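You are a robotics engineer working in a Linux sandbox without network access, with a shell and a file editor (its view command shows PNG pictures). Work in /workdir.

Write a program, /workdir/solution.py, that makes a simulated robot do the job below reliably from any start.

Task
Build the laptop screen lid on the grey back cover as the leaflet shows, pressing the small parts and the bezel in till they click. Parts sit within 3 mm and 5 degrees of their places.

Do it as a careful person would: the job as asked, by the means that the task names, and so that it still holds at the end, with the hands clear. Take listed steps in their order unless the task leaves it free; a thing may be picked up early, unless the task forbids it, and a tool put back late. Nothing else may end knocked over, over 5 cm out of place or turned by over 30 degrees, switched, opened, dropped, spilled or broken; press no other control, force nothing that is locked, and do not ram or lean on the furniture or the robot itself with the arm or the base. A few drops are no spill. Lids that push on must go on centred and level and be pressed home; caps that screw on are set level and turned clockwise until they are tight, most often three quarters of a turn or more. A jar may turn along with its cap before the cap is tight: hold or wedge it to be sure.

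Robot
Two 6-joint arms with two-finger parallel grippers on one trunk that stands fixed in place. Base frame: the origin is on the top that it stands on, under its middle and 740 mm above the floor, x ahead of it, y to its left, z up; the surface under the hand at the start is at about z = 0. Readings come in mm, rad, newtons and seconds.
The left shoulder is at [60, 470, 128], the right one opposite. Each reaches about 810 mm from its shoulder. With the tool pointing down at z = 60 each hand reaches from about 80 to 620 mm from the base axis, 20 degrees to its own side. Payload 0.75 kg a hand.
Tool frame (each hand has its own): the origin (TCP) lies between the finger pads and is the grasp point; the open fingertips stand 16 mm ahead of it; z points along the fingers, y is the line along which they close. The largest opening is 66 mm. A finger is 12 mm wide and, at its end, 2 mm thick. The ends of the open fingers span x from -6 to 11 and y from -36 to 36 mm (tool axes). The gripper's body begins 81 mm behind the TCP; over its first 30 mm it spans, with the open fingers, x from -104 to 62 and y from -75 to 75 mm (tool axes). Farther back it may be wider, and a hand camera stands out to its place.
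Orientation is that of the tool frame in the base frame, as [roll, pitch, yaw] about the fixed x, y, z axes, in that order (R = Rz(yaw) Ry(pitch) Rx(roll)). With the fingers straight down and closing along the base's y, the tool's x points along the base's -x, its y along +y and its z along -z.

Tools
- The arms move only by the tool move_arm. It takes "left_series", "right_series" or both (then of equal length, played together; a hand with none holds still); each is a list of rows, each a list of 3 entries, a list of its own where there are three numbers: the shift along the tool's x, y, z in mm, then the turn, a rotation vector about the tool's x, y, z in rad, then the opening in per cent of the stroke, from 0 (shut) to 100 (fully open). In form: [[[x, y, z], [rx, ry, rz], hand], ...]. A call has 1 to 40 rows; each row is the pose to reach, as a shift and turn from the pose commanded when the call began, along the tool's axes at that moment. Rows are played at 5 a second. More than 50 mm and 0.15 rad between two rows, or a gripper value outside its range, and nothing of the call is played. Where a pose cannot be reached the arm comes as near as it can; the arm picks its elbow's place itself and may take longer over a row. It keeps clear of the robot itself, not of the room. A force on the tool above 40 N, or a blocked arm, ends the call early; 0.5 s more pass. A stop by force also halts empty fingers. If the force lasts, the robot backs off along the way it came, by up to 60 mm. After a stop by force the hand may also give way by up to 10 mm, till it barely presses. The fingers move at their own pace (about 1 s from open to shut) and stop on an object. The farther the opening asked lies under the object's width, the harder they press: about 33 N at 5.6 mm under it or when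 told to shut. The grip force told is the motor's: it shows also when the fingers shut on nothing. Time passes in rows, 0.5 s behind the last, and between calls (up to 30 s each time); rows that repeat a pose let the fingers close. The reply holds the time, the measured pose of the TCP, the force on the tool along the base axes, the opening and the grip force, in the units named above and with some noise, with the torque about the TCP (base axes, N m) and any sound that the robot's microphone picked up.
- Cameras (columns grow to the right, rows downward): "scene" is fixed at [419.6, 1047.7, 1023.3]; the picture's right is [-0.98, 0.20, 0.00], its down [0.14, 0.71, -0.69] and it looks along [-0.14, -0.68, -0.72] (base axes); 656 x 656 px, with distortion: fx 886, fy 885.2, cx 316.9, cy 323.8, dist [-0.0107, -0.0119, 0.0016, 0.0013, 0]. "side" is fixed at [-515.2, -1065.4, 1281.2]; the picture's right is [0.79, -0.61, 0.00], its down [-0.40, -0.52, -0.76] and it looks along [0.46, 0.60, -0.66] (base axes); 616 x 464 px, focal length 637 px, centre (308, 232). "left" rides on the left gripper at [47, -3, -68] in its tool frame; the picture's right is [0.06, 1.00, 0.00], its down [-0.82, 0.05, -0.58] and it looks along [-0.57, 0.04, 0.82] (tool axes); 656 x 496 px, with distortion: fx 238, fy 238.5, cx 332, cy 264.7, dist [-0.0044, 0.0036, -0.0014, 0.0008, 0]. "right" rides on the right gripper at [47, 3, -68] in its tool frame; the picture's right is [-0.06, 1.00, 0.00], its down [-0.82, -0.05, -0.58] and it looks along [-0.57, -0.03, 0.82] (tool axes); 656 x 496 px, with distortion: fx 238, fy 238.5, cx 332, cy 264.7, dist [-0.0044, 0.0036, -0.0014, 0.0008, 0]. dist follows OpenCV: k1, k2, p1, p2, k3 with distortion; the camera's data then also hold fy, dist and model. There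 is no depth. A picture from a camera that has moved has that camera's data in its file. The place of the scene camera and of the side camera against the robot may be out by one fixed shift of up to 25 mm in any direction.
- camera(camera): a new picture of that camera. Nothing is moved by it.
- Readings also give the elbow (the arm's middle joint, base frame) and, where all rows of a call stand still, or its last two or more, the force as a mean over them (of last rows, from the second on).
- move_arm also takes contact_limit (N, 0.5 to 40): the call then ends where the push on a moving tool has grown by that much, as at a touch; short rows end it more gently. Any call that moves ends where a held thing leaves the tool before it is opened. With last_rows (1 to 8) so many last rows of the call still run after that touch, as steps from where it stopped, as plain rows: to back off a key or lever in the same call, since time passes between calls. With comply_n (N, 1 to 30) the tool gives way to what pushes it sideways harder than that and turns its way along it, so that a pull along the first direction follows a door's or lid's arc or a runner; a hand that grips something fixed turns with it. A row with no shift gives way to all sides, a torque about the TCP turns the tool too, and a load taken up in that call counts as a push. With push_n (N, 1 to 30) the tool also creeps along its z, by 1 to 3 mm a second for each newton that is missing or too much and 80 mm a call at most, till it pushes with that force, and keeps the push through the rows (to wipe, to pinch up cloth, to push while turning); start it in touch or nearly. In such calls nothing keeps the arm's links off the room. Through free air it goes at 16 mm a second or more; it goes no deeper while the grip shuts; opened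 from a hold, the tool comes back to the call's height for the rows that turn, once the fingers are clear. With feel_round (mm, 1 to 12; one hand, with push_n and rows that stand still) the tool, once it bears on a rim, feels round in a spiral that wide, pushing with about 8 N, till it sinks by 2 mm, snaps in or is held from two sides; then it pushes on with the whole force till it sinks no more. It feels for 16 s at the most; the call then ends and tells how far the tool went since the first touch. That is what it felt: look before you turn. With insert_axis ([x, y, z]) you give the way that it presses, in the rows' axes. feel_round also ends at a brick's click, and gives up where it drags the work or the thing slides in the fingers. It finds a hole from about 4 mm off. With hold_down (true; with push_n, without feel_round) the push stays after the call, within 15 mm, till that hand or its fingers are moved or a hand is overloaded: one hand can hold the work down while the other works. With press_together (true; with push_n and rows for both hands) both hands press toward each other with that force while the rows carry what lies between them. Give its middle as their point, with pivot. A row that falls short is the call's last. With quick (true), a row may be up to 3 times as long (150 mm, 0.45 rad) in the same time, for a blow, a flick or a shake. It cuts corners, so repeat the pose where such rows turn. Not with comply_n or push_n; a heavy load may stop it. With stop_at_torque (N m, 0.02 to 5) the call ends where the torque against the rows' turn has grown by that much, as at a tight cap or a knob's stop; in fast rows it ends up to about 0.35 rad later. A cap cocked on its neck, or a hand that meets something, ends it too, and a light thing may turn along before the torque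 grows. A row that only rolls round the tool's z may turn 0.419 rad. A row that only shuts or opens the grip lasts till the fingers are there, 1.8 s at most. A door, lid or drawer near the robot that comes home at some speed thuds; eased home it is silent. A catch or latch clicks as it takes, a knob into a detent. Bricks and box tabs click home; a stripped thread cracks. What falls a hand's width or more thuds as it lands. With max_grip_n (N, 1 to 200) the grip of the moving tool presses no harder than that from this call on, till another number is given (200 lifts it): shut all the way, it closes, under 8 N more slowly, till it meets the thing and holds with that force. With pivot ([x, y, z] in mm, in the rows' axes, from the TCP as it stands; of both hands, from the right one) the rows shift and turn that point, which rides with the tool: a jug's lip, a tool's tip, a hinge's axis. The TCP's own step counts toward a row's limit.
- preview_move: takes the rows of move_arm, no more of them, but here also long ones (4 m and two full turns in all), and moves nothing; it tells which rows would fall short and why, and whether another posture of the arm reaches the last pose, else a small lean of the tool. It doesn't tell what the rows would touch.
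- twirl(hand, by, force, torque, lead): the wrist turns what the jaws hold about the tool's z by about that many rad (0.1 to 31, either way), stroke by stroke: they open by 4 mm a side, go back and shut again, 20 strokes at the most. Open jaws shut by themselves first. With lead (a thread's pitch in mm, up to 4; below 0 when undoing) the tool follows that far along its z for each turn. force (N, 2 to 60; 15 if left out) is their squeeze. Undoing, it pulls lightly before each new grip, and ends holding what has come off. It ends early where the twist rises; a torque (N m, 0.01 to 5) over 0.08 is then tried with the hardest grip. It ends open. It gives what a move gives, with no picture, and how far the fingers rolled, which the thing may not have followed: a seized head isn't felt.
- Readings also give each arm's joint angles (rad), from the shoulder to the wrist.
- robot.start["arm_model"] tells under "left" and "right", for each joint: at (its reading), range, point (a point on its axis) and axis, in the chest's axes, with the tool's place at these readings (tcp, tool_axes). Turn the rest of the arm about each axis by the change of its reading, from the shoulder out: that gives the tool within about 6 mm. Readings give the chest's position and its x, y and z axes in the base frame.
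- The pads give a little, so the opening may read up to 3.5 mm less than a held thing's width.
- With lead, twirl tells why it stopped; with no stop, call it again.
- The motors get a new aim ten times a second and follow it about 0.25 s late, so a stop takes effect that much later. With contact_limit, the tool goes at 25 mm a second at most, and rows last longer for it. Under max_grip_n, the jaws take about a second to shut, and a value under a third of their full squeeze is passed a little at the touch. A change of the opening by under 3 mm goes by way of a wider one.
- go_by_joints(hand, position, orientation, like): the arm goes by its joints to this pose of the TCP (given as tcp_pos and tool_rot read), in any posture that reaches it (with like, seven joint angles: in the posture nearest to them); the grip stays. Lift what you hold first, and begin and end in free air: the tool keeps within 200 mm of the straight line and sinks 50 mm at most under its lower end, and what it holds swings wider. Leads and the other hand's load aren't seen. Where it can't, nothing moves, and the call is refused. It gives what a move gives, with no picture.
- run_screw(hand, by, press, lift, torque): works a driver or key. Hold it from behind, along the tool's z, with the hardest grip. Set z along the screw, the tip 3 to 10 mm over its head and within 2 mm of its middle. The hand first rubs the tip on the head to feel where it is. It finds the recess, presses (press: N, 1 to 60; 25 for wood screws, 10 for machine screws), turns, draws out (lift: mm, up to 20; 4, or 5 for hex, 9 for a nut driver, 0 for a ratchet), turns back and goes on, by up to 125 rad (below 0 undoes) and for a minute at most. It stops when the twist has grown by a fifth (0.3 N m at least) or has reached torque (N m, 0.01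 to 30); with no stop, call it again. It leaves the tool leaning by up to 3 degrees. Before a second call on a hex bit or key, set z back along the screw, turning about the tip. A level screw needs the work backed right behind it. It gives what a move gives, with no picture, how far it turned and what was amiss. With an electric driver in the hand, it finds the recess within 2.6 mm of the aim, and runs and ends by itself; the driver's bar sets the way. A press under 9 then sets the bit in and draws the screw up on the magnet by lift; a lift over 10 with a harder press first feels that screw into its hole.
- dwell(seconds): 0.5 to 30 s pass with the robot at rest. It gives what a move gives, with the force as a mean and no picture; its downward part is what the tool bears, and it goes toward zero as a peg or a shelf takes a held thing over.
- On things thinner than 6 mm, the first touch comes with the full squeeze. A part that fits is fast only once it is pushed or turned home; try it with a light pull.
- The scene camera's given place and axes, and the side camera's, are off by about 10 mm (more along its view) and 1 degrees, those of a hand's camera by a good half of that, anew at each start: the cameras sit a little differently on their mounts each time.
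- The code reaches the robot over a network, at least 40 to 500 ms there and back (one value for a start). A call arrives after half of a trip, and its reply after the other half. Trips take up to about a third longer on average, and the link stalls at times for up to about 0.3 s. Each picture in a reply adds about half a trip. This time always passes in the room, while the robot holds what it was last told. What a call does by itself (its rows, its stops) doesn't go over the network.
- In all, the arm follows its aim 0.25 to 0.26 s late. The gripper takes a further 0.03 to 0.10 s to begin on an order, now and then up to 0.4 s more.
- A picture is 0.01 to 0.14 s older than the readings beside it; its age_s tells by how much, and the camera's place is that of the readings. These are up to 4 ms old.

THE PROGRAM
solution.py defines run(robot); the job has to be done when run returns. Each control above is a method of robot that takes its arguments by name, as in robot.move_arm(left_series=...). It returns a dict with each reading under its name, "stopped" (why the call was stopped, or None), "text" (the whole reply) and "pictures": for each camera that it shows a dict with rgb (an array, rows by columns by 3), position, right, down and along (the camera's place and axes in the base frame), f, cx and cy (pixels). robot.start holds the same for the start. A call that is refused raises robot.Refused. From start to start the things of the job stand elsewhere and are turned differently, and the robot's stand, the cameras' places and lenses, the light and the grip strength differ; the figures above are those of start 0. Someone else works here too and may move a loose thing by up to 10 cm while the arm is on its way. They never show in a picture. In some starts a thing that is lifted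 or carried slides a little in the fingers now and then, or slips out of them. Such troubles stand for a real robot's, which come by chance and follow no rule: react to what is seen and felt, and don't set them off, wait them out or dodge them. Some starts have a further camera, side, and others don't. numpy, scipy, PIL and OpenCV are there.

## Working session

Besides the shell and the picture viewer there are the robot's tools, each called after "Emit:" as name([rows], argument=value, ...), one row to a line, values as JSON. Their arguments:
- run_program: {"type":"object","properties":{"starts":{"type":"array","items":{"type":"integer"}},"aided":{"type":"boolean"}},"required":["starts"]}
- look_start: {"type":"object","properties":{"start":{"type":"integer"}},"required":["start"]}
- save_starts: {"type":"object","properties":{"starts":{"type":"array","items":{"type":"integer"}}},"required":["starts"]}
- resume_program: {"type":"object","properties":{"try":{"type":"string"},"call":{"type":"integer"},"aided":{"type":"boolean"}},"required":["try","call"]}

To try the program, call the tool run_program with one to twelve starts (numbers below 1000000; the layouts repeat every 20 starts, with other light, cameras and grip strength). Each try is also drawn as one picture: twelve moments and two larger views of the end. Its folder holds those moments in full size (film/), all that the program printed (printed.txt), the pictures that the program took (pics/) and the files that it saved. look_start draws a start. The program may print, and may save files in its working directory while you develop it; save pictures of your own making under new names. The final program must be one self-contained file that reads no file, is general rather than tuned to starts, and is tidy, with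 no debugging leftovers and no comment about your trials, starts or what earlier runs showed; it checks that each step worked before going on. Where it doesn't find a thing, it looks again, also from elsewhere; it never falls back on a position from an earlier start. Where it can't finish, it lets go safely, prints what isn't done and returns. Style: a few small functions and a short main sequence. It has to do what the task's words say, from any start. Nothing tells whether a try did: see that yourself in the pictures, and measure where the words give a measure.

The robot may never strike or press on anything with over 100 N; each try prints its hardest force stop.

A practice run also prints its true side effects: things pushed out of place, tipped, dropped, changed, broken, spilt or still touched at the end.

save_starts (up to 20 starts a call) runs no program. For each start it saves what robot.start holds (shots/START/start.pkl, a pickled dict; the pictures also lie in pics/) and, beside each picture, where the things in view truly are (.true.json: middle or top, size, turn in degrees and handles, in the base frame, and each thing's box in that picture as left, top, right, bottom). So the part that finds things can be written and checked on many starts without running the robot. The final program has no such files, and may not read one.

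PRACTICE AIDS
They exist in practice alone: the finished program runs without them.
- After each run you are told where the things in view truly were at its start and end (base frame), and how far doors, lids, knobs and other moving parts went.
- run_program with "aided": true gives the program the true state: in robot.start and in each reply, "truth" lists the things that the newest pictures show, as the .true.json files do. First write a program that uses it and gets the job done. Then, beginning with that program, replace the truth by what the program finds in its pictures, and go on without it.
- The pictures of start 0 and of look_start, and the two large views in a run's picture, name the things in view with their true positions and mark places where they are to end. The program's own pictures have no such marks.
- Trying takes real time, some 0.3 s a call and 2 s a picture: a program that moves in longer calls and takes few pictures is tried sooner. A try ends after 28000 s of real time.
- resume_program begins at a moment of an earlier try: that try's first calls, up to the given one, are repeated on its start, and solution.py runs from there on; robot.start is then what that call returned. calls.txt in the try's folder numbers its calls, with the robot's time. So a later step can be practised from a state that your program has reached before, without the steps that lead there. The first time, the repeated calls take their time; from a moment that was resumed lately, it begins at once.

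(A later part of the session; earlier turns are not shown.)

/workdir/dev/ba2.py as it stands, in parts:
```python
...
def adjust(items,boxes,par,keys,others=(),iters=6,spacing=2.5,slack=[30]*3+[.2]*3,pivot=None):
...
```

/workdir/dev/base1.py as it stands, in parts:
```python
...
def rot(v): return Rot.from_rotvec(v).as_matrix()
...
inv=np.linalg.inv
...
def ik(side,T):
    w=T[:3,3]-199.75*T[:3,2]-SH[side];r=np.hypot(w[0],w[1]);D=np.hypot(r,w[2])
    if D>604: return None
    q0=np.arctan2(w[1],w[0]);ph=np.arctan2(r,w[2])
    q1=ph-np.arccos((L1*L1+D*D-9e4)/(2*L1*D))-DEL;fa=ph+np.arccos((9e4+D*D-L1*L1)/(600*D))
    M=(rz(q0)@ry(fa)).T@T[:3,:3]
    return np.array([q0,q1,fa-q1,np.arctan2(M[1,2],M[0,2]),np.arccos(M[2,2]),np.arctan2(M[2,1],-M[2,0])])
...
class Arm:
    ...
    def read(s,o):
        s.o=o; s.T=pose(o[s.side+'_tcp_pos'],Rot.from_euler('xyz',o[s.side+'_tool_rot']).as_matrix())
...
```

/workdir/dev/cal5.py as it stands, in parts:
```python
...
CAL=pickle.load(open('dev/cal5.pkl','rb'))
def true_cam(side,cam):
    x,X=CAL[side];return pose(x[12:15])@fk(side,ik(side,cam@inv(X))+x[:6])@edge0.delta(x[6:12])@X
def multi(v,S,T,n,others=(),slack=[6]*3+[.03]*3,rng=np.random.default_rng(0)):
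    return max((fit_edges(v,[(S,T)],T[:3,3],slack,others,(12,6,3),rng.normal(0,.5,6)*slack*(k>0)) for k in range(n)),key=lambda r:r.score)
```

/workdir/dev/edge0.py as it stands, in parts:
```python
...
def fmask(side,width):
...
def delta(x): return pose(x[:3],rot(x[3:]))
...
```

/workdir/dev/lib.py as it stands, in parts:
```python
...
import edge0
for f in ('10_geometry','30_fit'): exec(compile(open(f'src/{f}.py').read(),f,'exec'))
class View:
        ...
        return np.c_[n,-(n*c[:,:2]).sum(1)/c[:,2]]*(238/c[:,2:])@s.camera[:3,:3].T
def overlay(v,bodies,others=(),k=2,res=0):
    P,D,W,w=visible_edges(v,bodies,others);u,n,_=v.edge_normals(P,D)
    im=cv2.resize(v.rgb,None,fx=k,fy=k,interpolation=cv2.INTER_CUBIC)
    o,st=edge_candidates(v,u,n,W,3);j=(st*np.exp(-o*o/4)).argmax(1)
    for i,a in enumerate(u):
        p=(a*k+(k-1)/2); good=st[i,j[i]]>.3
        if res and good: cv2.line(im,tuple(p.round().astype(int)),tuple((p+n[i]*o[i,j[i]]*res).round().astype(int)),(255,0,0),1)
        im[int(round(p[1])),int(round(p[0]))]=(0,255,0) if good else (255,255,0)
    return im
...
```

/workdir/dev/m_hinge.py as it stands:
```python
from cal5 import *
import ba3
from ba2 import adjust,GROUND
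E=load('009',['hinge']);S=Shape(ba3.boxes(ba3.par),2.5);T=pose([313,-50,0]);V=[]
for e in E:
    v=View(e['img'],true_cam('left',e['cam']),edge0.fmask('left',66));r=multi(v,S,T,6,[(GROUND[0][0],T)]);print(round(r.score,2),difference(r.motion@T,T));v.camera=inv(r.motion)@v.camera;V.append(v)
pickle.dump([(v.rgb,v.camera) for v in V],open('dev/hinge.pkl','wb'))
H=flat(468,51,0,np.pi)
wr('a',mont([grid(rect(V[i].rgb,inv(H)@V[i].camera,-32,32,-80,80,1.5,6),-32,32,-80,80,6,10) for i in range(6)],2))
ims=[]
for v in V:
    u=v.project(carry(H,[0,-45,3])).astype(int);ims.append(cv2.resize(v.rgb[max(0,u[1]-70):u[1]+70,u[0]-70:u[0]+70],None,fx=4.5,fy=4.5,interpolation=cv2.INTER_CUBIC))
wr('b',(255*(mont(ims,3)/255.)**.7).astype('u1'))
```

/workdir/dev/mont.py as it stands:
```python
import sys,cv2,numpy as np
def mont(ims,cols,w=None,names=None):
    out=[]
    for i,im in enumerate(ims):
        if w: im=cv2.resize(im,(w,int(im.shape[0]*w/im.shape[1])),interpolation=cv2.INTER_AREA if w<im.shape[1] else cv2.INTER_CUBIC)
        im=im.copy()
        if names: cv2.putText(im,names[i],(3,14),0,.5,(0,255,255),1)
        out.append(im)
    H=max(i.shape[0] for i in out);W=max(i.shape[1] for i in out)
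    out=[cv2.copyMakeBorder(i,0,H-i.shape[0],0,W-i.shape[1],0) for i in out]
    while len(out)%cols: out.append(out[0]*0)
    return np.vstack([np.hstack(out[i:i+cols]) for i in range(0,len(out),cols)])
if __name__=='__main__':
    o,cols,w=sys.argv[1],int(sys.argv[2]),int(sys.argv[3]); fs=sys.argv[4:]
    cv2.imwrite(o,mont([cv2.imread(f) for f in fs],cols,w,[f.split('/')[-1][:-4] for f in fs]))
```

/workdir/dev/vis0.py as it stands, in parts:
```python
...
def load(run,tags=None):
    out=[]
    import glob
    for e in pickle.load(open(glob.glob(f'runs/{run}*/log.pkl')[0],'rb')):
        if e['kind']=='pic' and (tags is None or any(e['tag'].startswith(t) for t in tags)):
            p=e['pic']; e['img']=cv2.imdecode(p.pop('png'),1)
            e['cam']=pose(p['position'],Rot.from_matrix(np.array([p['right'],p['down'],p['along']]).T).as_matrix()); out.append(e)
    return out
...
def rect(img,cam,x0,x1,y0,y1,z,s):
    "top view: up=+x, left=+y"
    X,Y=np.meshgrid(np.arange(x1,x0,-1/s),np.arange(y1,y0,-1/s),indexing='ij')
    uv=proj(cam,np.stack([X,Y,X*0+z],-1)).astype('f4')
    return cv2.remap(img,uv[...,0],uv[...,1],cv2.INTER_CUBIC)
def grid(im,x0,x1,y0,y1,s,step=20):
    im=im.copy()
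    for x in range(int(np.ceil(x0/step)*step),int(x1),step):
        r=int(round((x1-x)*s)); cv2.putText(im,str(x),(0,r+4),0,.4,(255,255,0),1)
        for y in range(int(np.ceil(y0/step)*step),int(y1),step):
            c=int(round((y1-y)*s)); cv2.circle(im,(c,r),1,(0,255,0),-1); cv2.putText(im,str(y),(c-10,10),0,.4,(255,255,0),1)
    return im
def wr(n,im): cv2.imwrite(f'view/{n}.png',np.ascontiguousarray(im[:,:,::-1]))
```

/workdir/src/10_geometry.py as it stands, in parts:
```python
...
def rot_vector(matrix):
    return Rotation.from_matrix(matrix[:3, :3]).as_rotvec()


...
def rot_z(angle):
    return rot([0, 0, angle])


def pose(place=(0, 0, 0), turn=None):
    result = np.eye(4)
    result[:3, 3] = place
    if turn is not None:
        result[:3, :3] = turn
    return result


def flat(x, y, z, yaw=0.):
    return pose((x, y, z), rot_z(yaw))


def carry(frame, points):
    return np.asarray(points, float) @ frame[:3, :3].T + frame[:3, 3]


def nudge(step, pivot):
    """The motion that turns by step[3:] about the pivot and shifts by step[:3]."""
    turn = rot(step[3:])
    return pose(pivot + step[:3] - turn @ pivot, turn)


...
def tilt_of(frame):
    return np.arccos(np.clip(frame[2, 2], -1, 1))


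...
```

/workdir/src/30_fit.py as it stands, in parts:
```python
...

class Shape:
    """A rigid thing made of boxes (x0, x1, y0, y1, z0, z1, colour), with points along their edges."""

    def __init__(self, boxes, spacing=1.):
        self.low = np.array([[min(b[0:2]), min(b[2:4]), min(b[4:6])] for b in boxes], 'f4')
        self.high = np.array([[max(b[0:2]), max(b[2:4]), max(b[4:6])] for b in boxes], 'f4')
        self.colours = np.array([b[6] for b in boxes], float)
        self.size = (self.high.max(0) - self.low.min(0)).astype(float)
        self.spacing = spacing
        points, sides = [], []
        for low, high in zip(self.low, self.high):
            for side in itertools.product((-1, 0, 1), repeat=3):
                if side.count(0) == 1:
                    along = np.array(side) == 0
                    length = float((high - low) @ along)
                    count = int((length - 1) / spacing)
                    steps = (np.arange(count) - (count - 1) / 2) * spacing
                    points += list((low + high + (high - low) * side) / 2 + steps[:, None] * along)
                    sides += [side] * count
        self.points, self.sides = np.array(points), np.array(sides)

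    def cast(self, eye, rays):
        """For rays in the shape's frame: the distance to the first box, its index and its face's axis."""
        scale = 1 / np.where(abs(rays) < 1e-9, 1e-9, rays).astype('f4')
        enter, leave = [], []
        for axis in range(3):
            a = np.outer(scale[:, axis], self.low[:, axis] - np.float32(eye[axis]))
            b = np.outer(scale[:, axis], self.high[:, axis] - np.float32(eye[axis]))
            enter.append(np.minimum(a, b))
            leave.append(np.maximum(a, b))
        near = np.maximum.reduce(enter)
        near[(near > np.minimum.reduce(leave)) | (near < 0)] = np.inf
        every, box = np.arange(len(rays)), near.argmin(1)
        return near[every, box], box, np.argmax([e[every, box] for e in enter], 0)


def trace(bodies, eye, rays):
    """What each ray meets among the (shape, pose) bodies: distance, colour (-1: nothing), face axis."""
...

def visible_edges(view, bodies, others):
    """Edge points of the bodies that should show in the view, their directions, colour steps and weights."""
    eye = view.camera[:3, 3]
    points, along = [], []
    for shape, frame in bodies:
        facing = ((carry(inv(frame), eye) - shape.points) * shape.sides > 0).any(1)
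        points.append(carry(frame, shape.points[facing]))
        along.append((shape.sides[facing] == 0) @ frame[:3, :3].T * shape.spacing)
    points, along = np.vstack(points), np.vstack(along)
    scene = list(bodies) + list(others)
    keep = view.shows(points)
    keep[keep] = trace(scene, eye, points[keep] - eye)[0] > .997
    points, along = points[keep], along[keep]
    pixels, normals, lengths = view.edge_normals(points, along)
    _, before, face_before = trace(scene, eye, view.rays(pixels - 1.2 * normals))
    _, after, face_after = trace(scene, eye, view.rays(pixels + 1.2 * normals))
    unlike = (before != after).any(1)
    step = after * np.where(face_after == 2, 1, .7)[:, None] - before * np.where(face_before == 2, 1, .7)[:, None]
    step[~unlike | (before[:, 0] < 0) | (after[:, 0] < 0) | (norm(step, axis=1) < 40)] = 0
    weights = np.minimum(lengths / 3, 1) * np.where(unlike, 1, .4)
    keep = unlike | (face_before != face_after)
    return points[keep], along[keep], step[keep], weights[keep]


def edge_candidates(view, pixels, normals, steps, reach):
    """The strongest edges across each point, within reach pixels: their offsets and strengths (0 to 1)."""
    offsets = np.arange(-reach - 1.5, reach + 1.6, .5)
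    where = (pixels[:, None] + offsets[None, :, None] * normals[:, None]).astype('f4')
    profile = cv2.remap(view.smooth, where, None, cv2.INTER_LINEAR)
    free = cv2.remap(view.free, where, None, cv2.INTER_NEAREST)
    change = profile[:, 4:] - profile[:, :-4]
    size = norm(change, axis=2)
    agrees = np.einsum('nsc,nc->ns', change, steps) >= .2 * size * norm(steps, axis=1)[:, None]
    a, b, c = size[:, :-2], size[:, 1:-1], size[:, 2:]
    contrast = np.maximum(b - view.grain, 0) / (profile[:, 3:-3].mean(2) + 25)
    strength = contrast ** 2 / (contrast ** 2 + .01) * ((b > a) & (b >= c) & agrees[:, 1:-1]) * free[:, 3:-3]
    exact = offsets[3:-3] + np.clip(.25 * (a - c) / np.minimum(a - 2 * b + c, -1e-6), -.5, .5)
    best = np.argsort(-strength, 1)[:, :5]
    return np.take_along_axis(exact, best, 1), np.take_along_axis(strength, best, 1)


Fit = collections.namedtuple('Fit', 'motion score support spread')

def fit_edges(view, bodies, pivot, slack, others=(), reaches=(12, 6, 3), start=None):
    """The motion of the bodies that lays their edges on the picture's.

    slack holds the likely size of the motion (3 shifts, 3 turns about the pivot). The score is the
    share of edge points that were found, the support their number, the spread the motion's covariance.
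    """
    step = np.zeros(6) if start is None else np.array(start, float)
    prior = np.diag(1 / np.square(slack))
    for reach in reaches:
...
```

View /workdir/view/a.png

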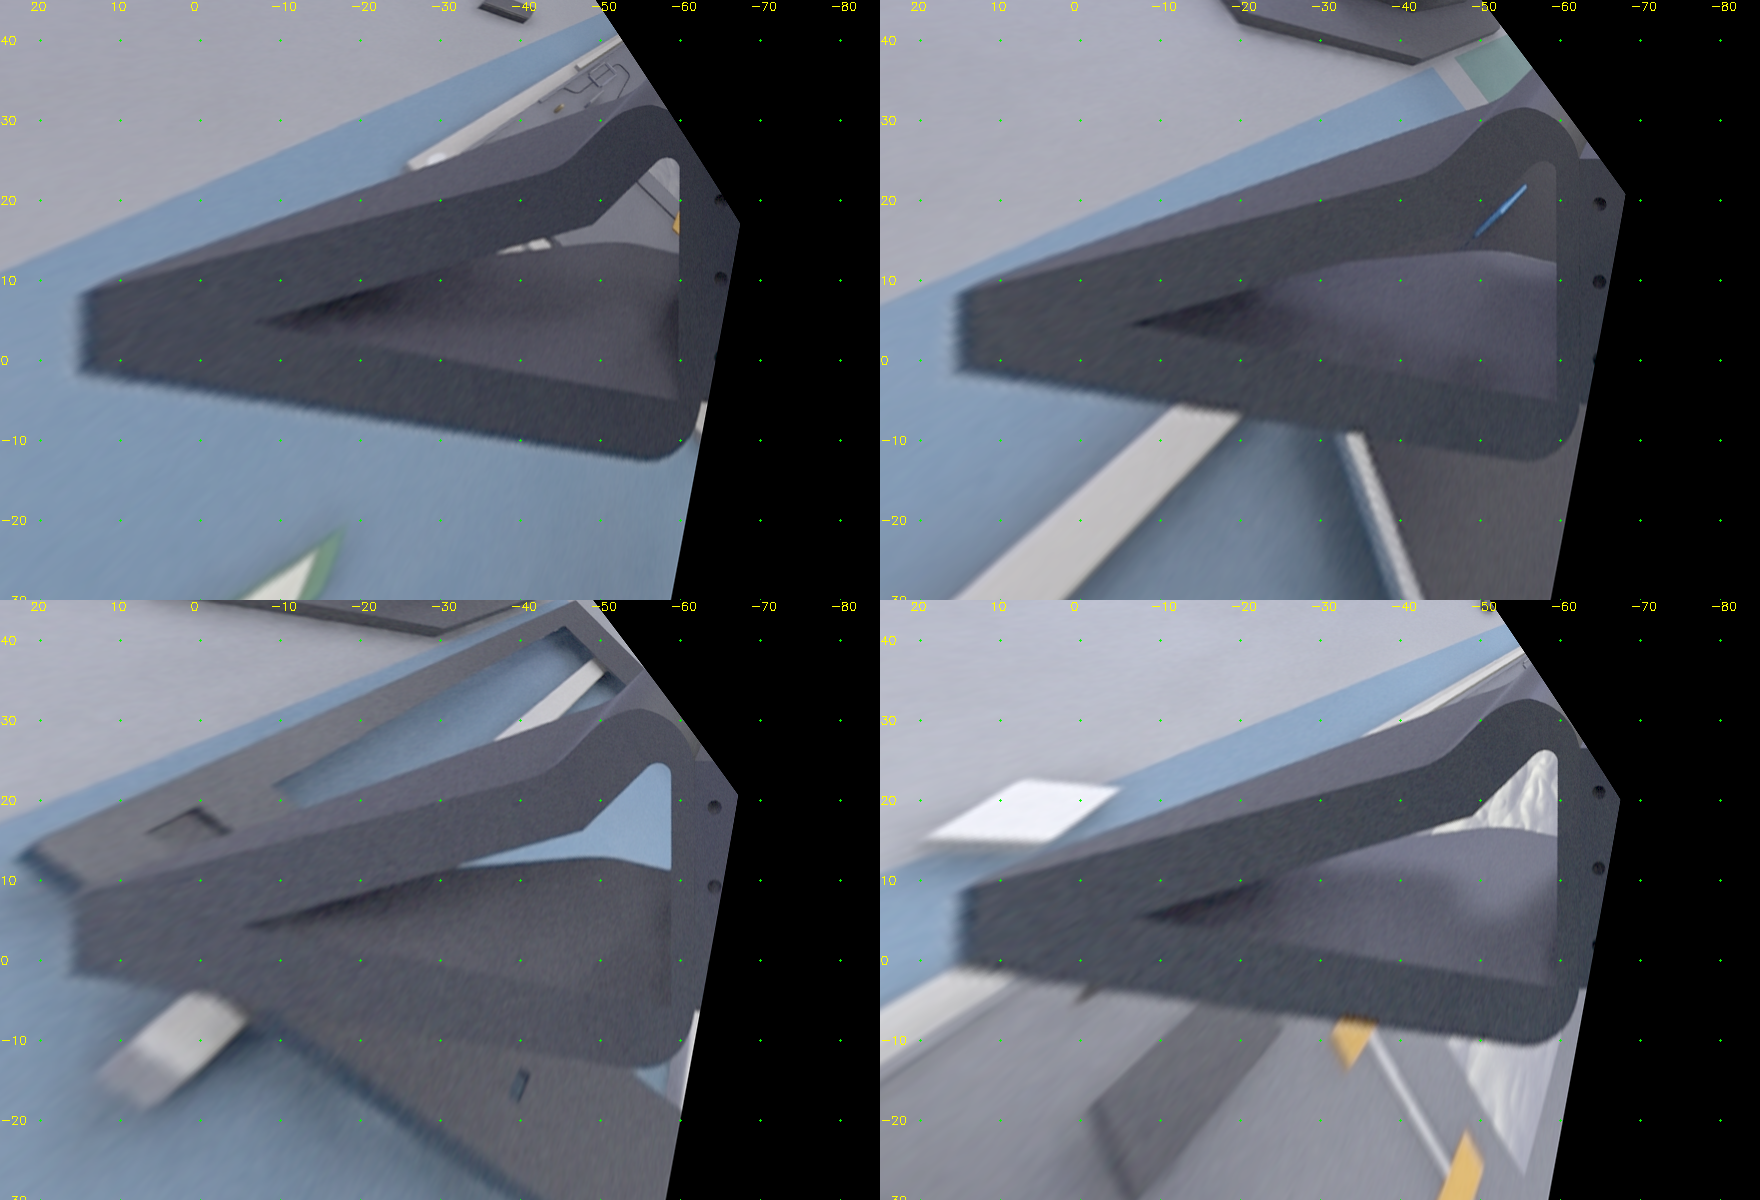

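```bash
cd /workdir && cat > dev/t.py <<'EOF'
from cal5 import *
np.set_printoptions(precision=1)
E=pickle.load(open('dev/ba5c.pkl','rb'))
for j in range(6):
    G=[e for e in E if e['tag']==f'j{j}'];R=[]
    for e in G:
        x,X=CAL[e['side']];W=pose([313,-50,0])@e['true']
        qt=ik(e['side'],inv(pose(x[12:15]))@W@inv(edge0.delta(x[6:12])@X))-x[:6]
        R.append([ik(e['side'],e['C'])[j],ik(e['side'],e['T'])[j],qt[j]])
    R=(np.array(R)-R[0][0])*1e3
    print('joint',j);print(' cmd ',R[:,0]);print(' read',R[:,1]);print(' true',R[:,2]);print(' t-r ',R[:,2]-R[:,1])
EOF
python3 dev/t.py
```

```text
joint 0
 cmd  [  0.   6.  12.  18.  24.  18.  12.   6.   0.  -6. -12. -18. -24. -30. -36. -24. -12.  -6.]
 read [ -5.   -0.3   7.8  15.7  15.3  15.4  15.5   9.9   2.3  -0.4  -9.6 -14.1 -14.1 -23.6 -29.5 -29.4 -15.6 -11.5]
 true [ -3.6   1.   12.2  20.6  21.1  21.1  21.4  14.3   7.5   3.5  -4.7  -9.   -9.  -25.  -31.6 -31.6 -10.5  -6.5]
 t-r  [ 1.4  1.3  4.4  4.9  5.8  5.7  5.9  4.5  5.3  4.   4.9  5.   5.2 -1.4 -2.1 -2.2  5.1  5. ]
joint 1
 cmd  [  0.   6.  12.  18.  24.  18.  12.   6.   0.  -6. -12. -18. -24. -30. -36. -24. -12.  -6.]
 read [  7.9   9.3  18.7  18.2  27.1  27.8  28.2  28.7  27.1  14.3  14.    3.    3.5  -4.4 -12.  -12.4  -7.7  -2.3]
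 true [  7.3   7.7  17.3  18.2  28.1  27.8  28.6  28.7  28.1  14.1  13.5   2.6   2.2  -5.4 -12.4 -12.9  -9.1  -2.7]
 t-r  [-0.6 -1.6 -1.4  0.   1.   0.1  0.5 -0.   1.  -0.2 -0.5 -0.4 -1.4 -1.  -0.4 -0.5 -1.5 -0.4]
joint 2
 cmd  [  0.   6.  12.  18.  24.  18.  12.   6.   0.  -6. -12. -18. -24. -30. -36. -24. -12.  -6.]
 read [  4.8   8.   17.9  20.8  33.5  33.   29.7  25.1  15.4  13.2   3.4   3.4  -8.3  -9.4 -13.4 -11.6   0.    6.2]
 true [  7.1  10.   18.6  22.1  32.6  32.2  28.8  25.1  17.3  16.2   5.3   4.4  -5.9  -6.1 -12.5 -11.3   2.    7.4]
 t-r  [ 2.3  2.1  0.6  1.3 -1.  -0.8 -0.9 -0.   1.9  3.   1.9  1.   2.4  3.3  0.9  0.3  2.   1.1]
joint 3
 cmd  [  0.  15.  30.  45.  60.  45.  30.  15.   0. -15. -30. -45. -60. -75. -90. -60. -30. -15.]
 read [ -1.5  13.9  24.8  45.7  54.8  50.4  32.5  13.9   3.4  -6.3 -27.9 -36.1 -53.4 -71.4 -80.7 -61.  -33.2 -20.7]
 true [ -7.5   9.4  19.3  39.   48.1  44.3  25.7   8.9  -2.  -13.3 -32.9 -43.8 -59.6 -63.9 -73.5 -51.5 -39.4 -26.2]
 t-r  [-6.  -4.4 -5.5 -6.8 -6.7 -6.1 -6.9 -5.  -5.4 -6.9 -5.1 -7.6 -6.1  7.5  7.2  9.5 -6.2 -5.5]
joint 4
 cmd  [  0.  15.  30.  45.  60.  45.  30.  15.   0. -15. -30. -45. -60. -75. -90. -60. -30. -15.]
 read [ -9.2   7.2  28.5  38.6  57.7  43.3  29.4  15.8   1.4 -14.7 -31.8 -39.  -55.8 -71.6 -89.2 -69.9 -35.  -21.7]
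 true [-12.6   3.4  24.5  35.1  55.1  40.1  24.    9.8  -4.1 -20.2 -36.2 -41.9 -58.3 -69.7 -84.7 -70.1 -39.9 -24.3]
 t-r  [-3.4 -3.8 -4.  -3.4 -2.6 -3.3 -5.4 -6.  -5.5 -5.6 -4.4 -2.9 -2.5  1.9  4.5 -0.3 -4.9 -2.5]
joint 5
 cmd  [  0.  15.  30.  45.  60.  45.  30.  15.   0. -15. -30. -45. -60. -75. -90. -60. -30. -15.]
 read [ -4.5   9.   29.6  45.6  51.3  46.9  27.3  18.4   5.9  -6.  -20.2 -39.8 -54.5 -75.4 -88.3 -66.9 -37.  -19.1]
 true [  3.5  17.4  37.4  51.2  58.6  51.6  33.9  24.9  12.3  -2.9 -14.8 -33.  -47.4 -68.1 -80.  -60.  -30.9 -11.8]
 t-r  [8.1 8.4 7.9 5.6 7.2 4.7 6.6 6.5 6.4 3.  5.4 6.8 7.1 7.3 8.3 6.9 6.1 7.2]
```

```bash
cd /workdir && ls runs/006_start5 runs/007_start5; head -c 2500 runs/006_start5/printed.txt; echo; head -5 runs/006_start5/calls.txt | cut -c1-300; python3 - <<'EOF'
import pickle,collections
for r in('004_start5','006_start5','007_start5'):
    L=pickle.load(open(f'runs/{r}/log.pkl','rb'));print(r,collections.Counter(e.get('tag') for e in L if isinstance(e,dict)))
print(L[5]['o']['text'])
EOF
```

```text
runs/006_start5:
calls.txt
film
film.png
pics
printed.txt
solution.py

runs/007_start5:
calls.txt
film
film.png
log.pkl
out.txt
pics
printed.txt
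solution.py
still
[[-2.6 -2.6 -2.7 -2.7 -2.5 -2.5 -2.5 -2.8]
 [ 0.3  0.2  0.  -0.1 -0.2 -0.3 -0.4 -0.8]
 [-4.  -4.4 -4.6 -4.8 -4.8 -4.9 -5.1 -5.6]]
j0
[ 2.4  2.9  3.3  3.4  3.4  3.6  4.   7.4  7.4  9.3  9.3 11.3 11.3 13.1 13.4 13.8 14.1 16.1 16.3 20.3 22.8 23.  23.1 24.9 25.1 25.9 26.  28.2 28.2 30.6 30.6 31.6 31.8 33.7 34.1]
others std [10.4  1.2  1.4  1.4  1.9  1.6]
j1
[11.1 11.1 10.8 10.5 10.7 10.9 12.6 12.8 13.2 14.9 20.1 20.4 20.6 22.3 22.8 23.  24.2 27.7 28.1 28.3 29.  29.4 29.2 31.8 37.2 37.2 36.7 37.3 41.6 41.8 42.7 44.1 46.  47.2 47.1]
others std [ 1.2 12.1  3.8  1.4  2.5  1.5]
j2
[ 8.6  8.2  8.5  8.3  8.4  8.2 10.3 13.  13.2 14.1 16.  15.2 15.5 16.3 16.5 16.8 23.7 24.9 25.3 25.1 25.5 25.2 25.3 25.2 23.9 24.6 25.2 30.8 35.3 35.  35.3 35.1 39.  38.8 38.8]
others std [0.9 2.6 9.9 1.9 2.6 1.7]
j4
[-4.4 -7.  -6.8 -6.6 -8.4 -1.1 -2.7 -3.7  6.2  6.8  7.5  8.   6.7  6.6  6.7  6.7  7.   7.  12.5 12.8 13.2 13.2 13.1 13.2 13.3 13.2 19.7 19.6 19.4 19.4 17.4 16.9 19.5 19.2 19. ]
others std [0.7 0.9 1.3 1.1 8.8 0.8]
x0
[[ -2.6  -2.3  -2.3  -1.6  -1.5  -1.4  -1.3  -0.9  -0.4   0.6   1.    1.1   1.2   2.2   2.3   2.8   3.5   4.    4.2   5.1   5.3   5.7   6.9   7.1   8.2   8.7   9.2   9.7  10.2  10.3  11.7  12.2  12.4  12.7  12.8]
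 [ -0.2  -0.4  -0.4  -0.7  -0.7  -0.7  -0.6  -1.2  -1.6  -1.9  -1.4  -1.4  -1.3  -1.1  -1.   -0.6  -1.1  -1.4  -1.3  -1.6  -1.5  -0.7  -1.1  -1.   -2.   -2.2  -1.7  -1.5  -1.   -1.2  -1.3  -0.8  -0.5  -0.6  -0.5]
 [-12.9 -12.8 -12.8 -12.5 -12.4 -12.3 -12.2 -11.8 -11.6 -11.4 -10.8 -10.7 -10.7  -9.7  -9.7 -10.8 -11.4 -11.1 -11.1 -10.6 -10.6 -10.6 -10.7 -10.7 -10.6 -10.3 -10.5 -10.8 -11.1 -10.6 -10.1 -10.3 -10.3 -10.5 -10.4]]
x1
[[ -0.5  -0.7  -1.1  -1.1  -1.1  -1.6  -1.3  -1.3  -2.   -1.9  -1.7  -1.7  -1.7  -2.2  -2.2  -2.   -1.9  -1.9  -1.9  -1.8  -1.7  -2.1  -2.   -1.6  -1.5  -1.9  -2.1  -1.8  -1.4  -1.3  -1.3  -1.2  -0.9  -0.8  -0.8]
 [ -2.1  -1.9  -1.8  -1.7  -1.6  -1.5  -0.7  -0.6   1.    1.1   1.2   2.6   2.7   3.6   3.7   4.4   4.5   4.6   4.8   4.9   5.2   6.5   6.7   7.4   7.6   8.4   9.2  10.1  10.9  11.   11.2  11.3  12.6  13.8  13.9]
 [-17.2 -17.1 -16.8 -16.7 -16.5 -16.3 -15.3 -15.1 -13.9 -13.8 -13.5 -12.7 -12.6 -12.  -11.8 -11.  -11.  -10.9 -10.8 -10.8 -10.9 -11.  -10.9 -10.1 -10.  -10.3 -10.8 -10.2 -10.1 -10.1 -10.  -10.  -10.2 -10.4 -10.3]]
x2
[[ -3.4  -3.5  -3.5  -3.3  -3.7  -3.5  -3.9  -4.   -4.   -3.9  -4.2  -4.   -3.9  -3.9  -4.2  -4.2  -4.2  -4.1  -4.2  -4.1  -4.2  -4.   -3.8  -3.5  -3.4  -3.4  -3.3  -3.5  -3.3  -3.7  -3.6  -3.7  
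1 1.5 s go_by_joints
2 2.5 s move_arm
3 3.5 s move_arm
4 4.5 s move_arm
5 5.5 s move_armTraceback (most recent call last):
  File "<stdin>", line 3, in <module>
FileNotFoundError: [Errno 2] No such file or directory: 'runs/004_start5/log.pkl'
```

```bash
cd /workdir
cat > src/00_head.py <<'EOF'
"""Builds the laptop screen lid on the grey back cover, in the order of the leaflet.

Everything is measured with the hand cameras, by laying box models of the things on the edges in the
pictures. Lengths are in mm, angles in rad and poses are 4 x 4 matrices. Each thing has its own frame
with z = 0 at its underside, turned as it lies in the finished lid: x away from the robot, y to the left.
"""
import collections
import itertools

import cv2
import numpy as np
from scipy.spatial.transform import Rotation
EOF
cat > src/25_view.py <<'EOF'
# ---------------------------------------------------------------- pictures

class View:
    """A picture, the pose of its camera and a mask of the pixels that the fingers leave free."""

    def __init__(self, picture, camera):
        self.rgb, self.camera = picture['rgb'], camera
        self.focal = np.array([picture['f'], picture.get('fy', picture['f'])], float)
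        self.centre = np.array([picture['cx'], picture['cy']], float)
        self.distortion = np.array(picture.get('dist', np.zeros(5)), float)
        self.smooth = cv2.GaussianBlur(self.rgb.astype('f4'), (0, 0), .7)
        self.grain = 1.2 * np.median(norm(self.smooth[::5, 2::4] - self.smooth[::5, :-2:4], axis=2))
        self.free = np.zeros(self.rgb.shape[:2], 'u1')
        self.free[3:-3, 3:-3] = 1

    def project(self, points):
        seen = (points - self.camera[:3, 3]) @ self.camera[:3, :3]
        x, y = (np.clip(seen[..., axis] / np.maximum(seen[..., 2], 1e-3), -4, 4) for axis in (0, 1))
        k1, k2, p1, p2, k3 = self.distortion
        r = np.minimum(x * x + y * y, 4)
        bulge = 1 + r * (k1 + r * (k2 + r * k3)) + 2 * (p1 * y + p2 * x)
        return np.stack([x * bulge + p2 * r, y * bulge + p1 * r], -1) * self.focal + self.centre

    def rays(self, pixels):
        if not len(pixels):
            return np.zeros((0, 3))
        plain = cv2.undistortPoints(((pixels - self.centre) / self.focal)[:, None], np.eye(3), self.distortion)
        return np.c_[plain[:, 0], np.ones(len(plain))] @ self.camera[:3, :3].T

    def shows(self, points):
        pixels = np.clip(self.project(points).round().astype(int), 0, np.array(self.free.shape[::-1]) - 1)
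        return self.free[pixels[..., 1], pixels[..., 0]] > 0

    def edge_normals(self, points, along):
        """Where edge points show, the direction across the edge there and the pixels to the next point."""
        pixels = self.project(points)
        tangents = self.project(points + along) - pixels
        lengths = norm(tangents, axis=1) + 1e-9
        return pixels, np.c_[tangents[:, 1], -tangents[:, 0]] / lengths[:, None], lengths

    def edge_slopes(self, points, normals):
        """How many pixels each point moves across its edge for a mm along the three axes."""
        seen = (points - self.camera[:3, 3]) @ self.camera[:3, :3]
        slopes = np.c_[normals, -(normals * seen[:, :2]).sum(1) / seen[:, 2]] * (self.focal[0] / seen[:, 2:])
        return slopes @ self.camera[:3, :3].T
EOF
python3 - <<'EOF'
s=open('/workdir/src/30_fit.py').read()
a=s.index('class Shape');b=s.index('    def cast')
s=s[:a]+'''class Shape:
    """A rigid thing made of boxes (x0, x1, y0, y1, z0, z1, colour), with points along their edges.

    The boxes in rounded stand for round parts: they hide things but have no edges. The rings
    (x, y, z, radius) are round holes in top faces.
    """

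    def __init__(self, boxes, spacing=1., rounded=(), rings=()):
        every = list(boxes) + list(rounded)
        self.low = np.array([[min(b[0:2]), min(b[2:4]), min(b[4:6])] for b in every], 'f4')
        self.high = np.array([[max(b[0:2]), max(b[2:4]), max(b[4:6])] for b in every], 'f4')
        self.colours = np.array([b[6] for b in every], float)
        self.size = (self.high.max(0) - self.low.min(0)).astype(float)
        edges = []
        for low, high in zip(self.low[:len(boxes)], self.high):
            for side in itertools.product((-1, 0, 1), repeat=3):
                if side.count(0) == 1:
                    along = np.array(side) == 0
                    count = int(((high - low) @ along - 1) / spacing)
                    middle = (low + high + (high - low) * side) / 2
                    edges.append([(middle + (k - (count - 1) / 2) * spacing * along, along * spacing, side)
                                  for k in range(count)])
        for (*centre, radius), quarter in itertools.product(rings, range(4)):
            turns = [rot_z(np.pi / 2 * (quarter + k / 3)) for k in range(3)]
            edges.append([(centre + turn[:, 0] * radius, turn[:, 1] * radius / 2, UP) for turn in turns])
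        self.points, self.along, self.sides = np.array(sum(edges, []), float).transpose(1, 0, 2)
        self.edge_numbers = np.repeat(np.arange(len(edges)), [len(edge) for edge in edges])

'''+s[b:]
a=s.index('def visible_edges');b=s.index('def edge_candidates')
s=s[:a]+'''Edges = collections.namedtuple('Edges', 'points along colour_steps weights numbers')


def visible_edges(view, bodies, others=()):
    """The edge points of the bodies that should show in the view, among the other bodies."""
    eye = view.camera[:3, 3]
    parts = []
    for index, (shape, frame) in enumerate(bodies):
        facing = ((carry(inv(frame), eye) - shape.points) * shape.sides > 0).any(1)
        parts.append((carry(frame, shape.points[facing]), shape.along[facing] @ frame[:3, :3].T,
                      shape.edge_numbers[facing] * len(bodies) + index, abs(shape.sides[facing]).sum(1) == 1))
    points, along, numbers, ring = map(np.concatenate, zip(*parts))
    scene = list(bodies) + list(others)
    keep = view.shows(points)
    keep[keep] = trace(scene, eye, points[keep] - eye)[0] > .997
    points, along, numbers, ring = points[keep], along[keep], numbers[keep], ring[keep]
    pixels, normals, lengths = view.edge_normals(points, along)
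    _, before, face_before = trace(scene, eye, view.rays(pixels - 1.2 * normals))
    _, after, face_after = trace(scene, eye, view.rays(pixels + 1.2 * normals))
    unlike = (before != after).any(1) | ring
    step = after * np.where(face_after == 2, 1, .7)[:, None] - before * np.where(face_before == 2, 1, .7)[:, None]
    step[~unlike | (before[:, 0] < 0) | (after[:, 0] < 0) | (norm(step, axis=1) < 40)] = 0
    weights = np.minimum(lengths / 3, 1) * np.where(unlike, 1, .4)
    keep = unlike | (face_before != face_after)
    return Edges(points[keep], along[keep], step[keep], weights[keep], numbers[keep])


'''+s[b:]
a=s.index('def fit_edges')
s=s[:a]+'''def fit_edges(view, edges_after, pivot, slack, reaches=(12, 6, 3), start=None):
    """The motion that lays a model's edges, as edges_after(motion) gives them, on the picture's.

    slack holds the likely size of the motion (3 shifts, 3 turns about the pivot). The score is the
    share of edge points that were found, the support their number, the spread the motion's covariance.
    """
    step = np.zeros(6) if start is None else np.array(start, float)
    prior = np.diag(1 / np.square(slack))
    for reach in reaches:
        motion = nudge(step, pivot)
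        edges = edges_after(motion)
        if len(edges.points) < 6:
            return Fit(motion, 0., 0., inv(prior))
        pixels, normals, _ = view.edge_normals(edges.points, edges.along)
        offsets, strengths = edge_candidates(view, pixels, normals, edges.colour_steps, reach)
        at_rest = carry(inv(motion), edges.points)
        for blur in np.geomspace(reach / 2, max(reach / 7, .55), 8):
            points = carry(nudge(step, pivot), at_rest)
            misses = offsets - ((view.project(points) - pixels) * normals).sum(1)[:, None]
            likely = strengths * np.exp(-.5 * (misses / blur) ** 2)
            total = likely.sum(1) + 1e-12
            trust = edges.weights * total / (total + .1)
            # The points of one edge share its error, so a long edge counts for little more than a short one.
            trust /= (1 + np.bincount(edges.numbers, trust)[edges.numbers] / (10 * blur ** 2)) * (blur ** 2 + .5)
            slopes = view.edge_slopes(points, normals)
            jacobian = np.c_[slopes, np.cross(points - pivot - step[:3], slopes)]
            information = jacobian.T @ (jacobian * trust[:, None]) + prior
            pull = jacobian.T @ (trust * (likely * misses).sum(1) / total) - prior @ step
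            change = np.linalg.solve(information, pull)
            step = np.r_[step[:3] + change[:3], rot_vector(rot(change[3:]) @ rot(step[3:]))]
    support = edges.weights @ (strengths * np.exp(-.5 * (misses / .8) ** 2)).max(1)
    return Fit(nudge(step, pivot), support / edges.weights.sum(), support, inv(information))


def fit_bodies(view, bodies, pivot, slack, others=(), **options):
    """The common motion of the (shape, pose) bodies that lays them on the picture."""
    def edges_after(motion):
        return visible_edges(view, [(shape, motion @ frame) for shape, frame in bodies], others)
    return fit_edges(view, edges_after, pivot, slack, **options)
'''
open('/workdir/src/30_fit.py','w').write(s)
s=open('/workdir/dev/lib.py').read()
a=s.index("for f in (");b=s.index('def overlay')
s=s[:a]+'''for f in ('10_geometry','25_view','30_fit'): exec(compile(open(f'src/{f}.py').read(),f,'exec'))
def HView(img,cam,free=None):
    v=View(dict(rgb=img,f=238,fy=238.5,cx=332,cy=264.7,dist=DIST),cam)
    if free is not None: v.free=free.astype('u1')
    return v
'''+s[b:].replace("P,D,W,w=visible_edges(v,bodies,others)","P,D,W,w,_=bodies if isinstance(bodies,Edges) else visible_edges(v,bodies,others)")
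open('/workdir/dev/lib.py','w').write(s)
EOF
sed -i 's/fit_edges(/fit_bodies(/g; s/\bView(/HView(/g; s/P,D,W,w=visible/P,D,W,w,_=visible/' dev/ba2.py dev/ba3.py dev/cal5.py dev/m_hinge.py dev/m_bezel.py
cat >> dev/m_hinge.py <<'EOF'
ST=(-2,-2,-2)
par=dict(px=8,p0=-20,p1=28,t=2,ny=6,nt=1.6,ly=11,lx=-35.5,lt=1.5,a0=24.5,ah=6,al=105.5)
def boxes(p):
    g=type('P',(),p)
    return [(-g.px,g.px,g.p0,g.p1,0,g.t,ST),(-18,-g.px,-g.ny,g.ny,0,g.nt,ST),(g.lx,-23,-g.ly,g.ly,0,g.lt,ST),(g.px,g.al,g.a0,g.p1,0,g.ah,ST)]
import ba2
ba2.Shape=lambda b,s: Shape(b,s,[(-25,-16,-13,13,1,8,ST)],[(0,12,2,2.4),(0,-12,2,2.4)])
T=H@flat(5.3,-33.7,0,np.pi/2);S=ba2.Shape(boxes(par),1.5)
items=[[v,multi(v,S,T,6,(),[3,3,1,.01,.01,.03]).motion@T] for v in V]
print(adjust(items,boxes,par,[k for k in par if k not in('p1',)],(),10,1,[3,3,.3,.003,.003,.03]));S=ba2.Shape(boxes(par),1.5)
ims=[]
for v,T in items:
    print(T[:3,3],rot_vector(T))
    u=v.project(carry(T,[0,0,3])).astype(int);ims.append(overlay(v,[(S,T)],k=4)[max(0,u[1]-80)*4:4*u[1]+320,4*u[0]-320:4*u[0]+320])
wr('b',(255*(mont(ims,3)/255.)**.7).astype('u1'))
wr('a',mont([grid(rect(v.rgb,inv(T)@v.camera,-40,12,-30,30,4.5,10),-40,12,-30,30,10,5) for v,T in items],3))
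EOF
python3 dev/m_hinge.py
```

```text
Traceback (most recent call last):
  File "/workdir/dev/m_hinge.py", line 6, in <module>
    v=HView(e['img'],true_cam('left',e['cam']),edge0.fmask('left',66));r=multi(v,S,T,6,[(GROUND[0][0],T)]);print(round(r.score,2),difference(r.motion@T,T));v.camera=inv(r.motion)@v.camera;V.append(v)
                                                                         ~~~~~^^^^^^^^^^^^^^^^^^^^^^^^^^^^
  File "/workdir/dev/cal5.py", line 18, in multi
    return max((fit_bodies(v,[(S,T)],T[:3,3],slack,others,(12,6,3),rng.normal(0,.5,6)*slack*(k>0)) for k in range(n)),key=lambda r:r.score)
  File "/workdir/dev/cal5.py", line 18, in <genexpr>
    return max((fit_bodies(v,[(S,T)],T[:3,3],slack,others,(12,6,3),rng.normal(0,.5,6)*slack*(k>0)) for k in range(n)),key=lambda r:r.score)
                ~~~~~~~~~~^^^^^^^^^^^^^^^^^^^^^^^^^^^^^^^^^^^^^^^^^^^^^^^^^^^^^^^^^^^^^^^^^^^^^^^^
TypeError: fit_bodies() takes from 4 to 5 positional arguments but 7 were given
```

View /workdir/view/a.png

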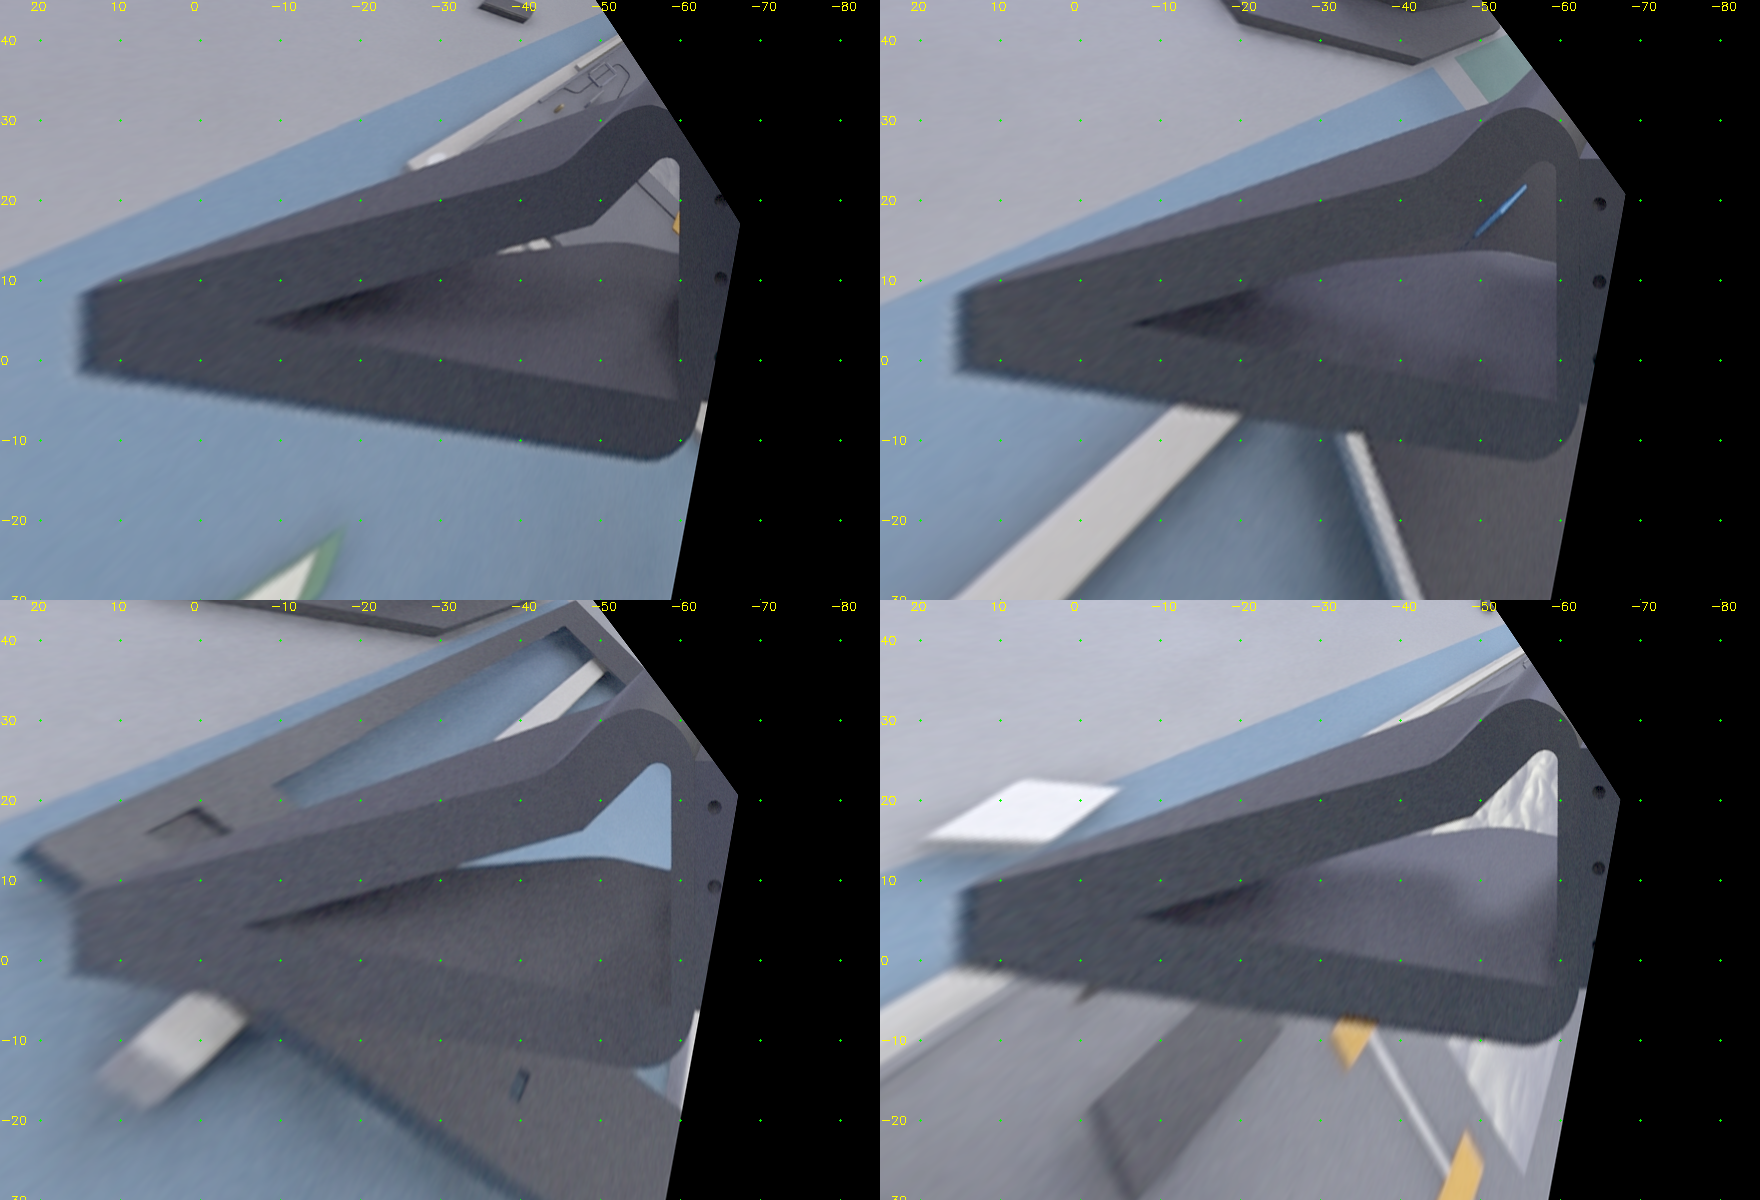

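```bash
cd /workdir && python3 - <<'EOF'
s=open('src/30_fit.py').read()
s=s.replace("others=(), **options):","others=(), reaches=(12, 6, 3), start=None):").replace("pivot, slack, **options)","pivot, slack, reaches, start)").replace("def fit_edges(view, edges_after, pivot, slack, reaches=(12, 6, 3), start=None):","def fit_edges(view, edges_after, pivot, slack, reaches, start=None):")
open('src/30_fit.py','w').write(s)
EOF
sed -i 's/r=multi(v,S,T,6,\[(GROUND\[0\]\[0\],T)\])/r=multi(v,S,T,6,[(GROUND[0][0],T)],[2,2,1.5,.01,.01,.01])/' dev/m_hinge.py; python3 dev/m_hinge.py && python3 dev/mont.py view/a.png 1 1500 view/a.png view/b.png
```

```text
0.59 [ 0.88  0.11 -0.95  0.    0.    0.01]
0.51 [ 1.39  3.58  0.43  0.02 -0.01 -0.01]
0.51 [ 3.36  5.5   1.26 -0.   -0.02  0.01]
0.64 [-0.87 -0.82 -0.73  0.01 -0.01  0.01]
0.56 [-0.17  0.99  0.54  0.01  0.01 -0.  ]
0.65 [ 1.59  2.7  -0.12  0.01 -0.   -0.  ]
0.7759791214161811 {'px': 7.84, 'p0': -19.94, 'p1': 28.0, 't': 1.58, 'ny': 6.02, 'nt': 0.48, 'ly': 10.98, 'lx': -36.46, 'lt': 0.18, 'a0': 24.07, 'ah': 5.23, 'al': 105.68}
[0.87 0.78 0.56 0.82 0.87 0.76]
[464.32  84.1   -1.38] [-0.01  0.01 -1.58]
[461.4   81.92  -6.27] [-0.01  0.01 -1.57]
[461.79  82.81  -2.33] [ 0.    0.01 -1.55]
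[466.14  84.17  -1.76] [-0.    0.01 -1.58]
[464.04  84.06  -1.32] [-0.01  0.   -1.57]
[460.8   81.76  -4.55] [-0.01 -0.   -1.57]
```

```bash
cd /workdir && cat > dev/m_panel.py <<'EOF'
from cal5 import *
from ba2 import adjust
from scipy.optimize import least_squares
E=load('009',['panel','table']);E=E[:7]+E[8:]
print([t for t in E[0]['truth'] if 'panel' in t['name']],[t for t in E[-1]['truth'] if 'panel' in t['name']])
t=[t for t in E[0]['truth'] if 'panel' in t['name']][0]
SIL,BLK,CREAM,BLUE=(160,160,165),(20,20,24),(190,185,170),(30,80,150)
par=dict(t=5,gx0=-69,gx1=76,gy=131,cy=110,ty=85,tt=1,t0=-12,t1=12,th=22)
def boxes(p):
    g=type('P',(),p)
    return [(-79,79,-134,134,0,g.t,SIL),(g.gx0,g.gx1,-g.gy,g.gy,g.t,g.t+.1,BLK),(-79,g.gx0,-g.cy,g.cy,g.t,g.t+.1,CREAM)]+[(g.t0,g.t1,s*(g.ty-g.tt),s*(g.ty+g.tt),g.t+.1,g.th,BLUE) for s in(-1,1)]
S=Shape(boxes(par),2);V=[HView(e['img'],true_cam('left',e['cam']),edge0.fmask('left',66)) for e in E]
T=flat(*t['centre'][:2],t['centre'][2]-11,rad(t['yaw']+90))
r=multi(V[2],S,T,20,(),[5,5,5,.08,.08,.03]);T=r.motion@T;print(r.score,T[:3,3],tilt_of(T)*57.3)
items=[[v,multi(v,S,T,5,(),[3,3,3,.02,.02,.02]).motion@T] for v in V]
print(adjust(items,boxes,par,[k for k in par if k!='th'],(),12,1.5,[2,2,2,.02,.02,.02]));S=Shape(boxes(par),2)
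wr('a',mont([(255*(overlay(v,[(S,T)])[:620]/255.)**.6).astype('u1') for v,T in items[2:6]],2,1000))
EOF
python3 dev/m_panel.py
```

```text
[{'name': 'new display panel', 'centre': [360.0, 388.0, 22.0], 'size': [268.0, 158.0, 22.0], 'yaw': 171.0, 'tilt': 6, 'foot_top_z': [0.0, 43.0]}] [{'name': 'new display panel', 'centre': [360.0, 388.0, 22.0], 'size': [268.0, 158.0, 22.0], 'yaw': 171.0, 'tilt': 6, 'foot_top_z': [0.0, 43.0]}]
0.8756567878612641 [359.94 387.16   8.3 ] 6.174661847796555
0.8786437717085758 {'t': 2.7, 'gx0': -69.32, 'gx1': 76.28, 'gy': 130.93, 'cy': 110.65, 'ty': 85.46, 'tt': 0.77, 't0': -9.22, 't1': 14.99, 'th': 22.0}
[0.94 0.94 0.94 0.78 0.9  0.75 0.86 0.88 0.9  0.89]
```

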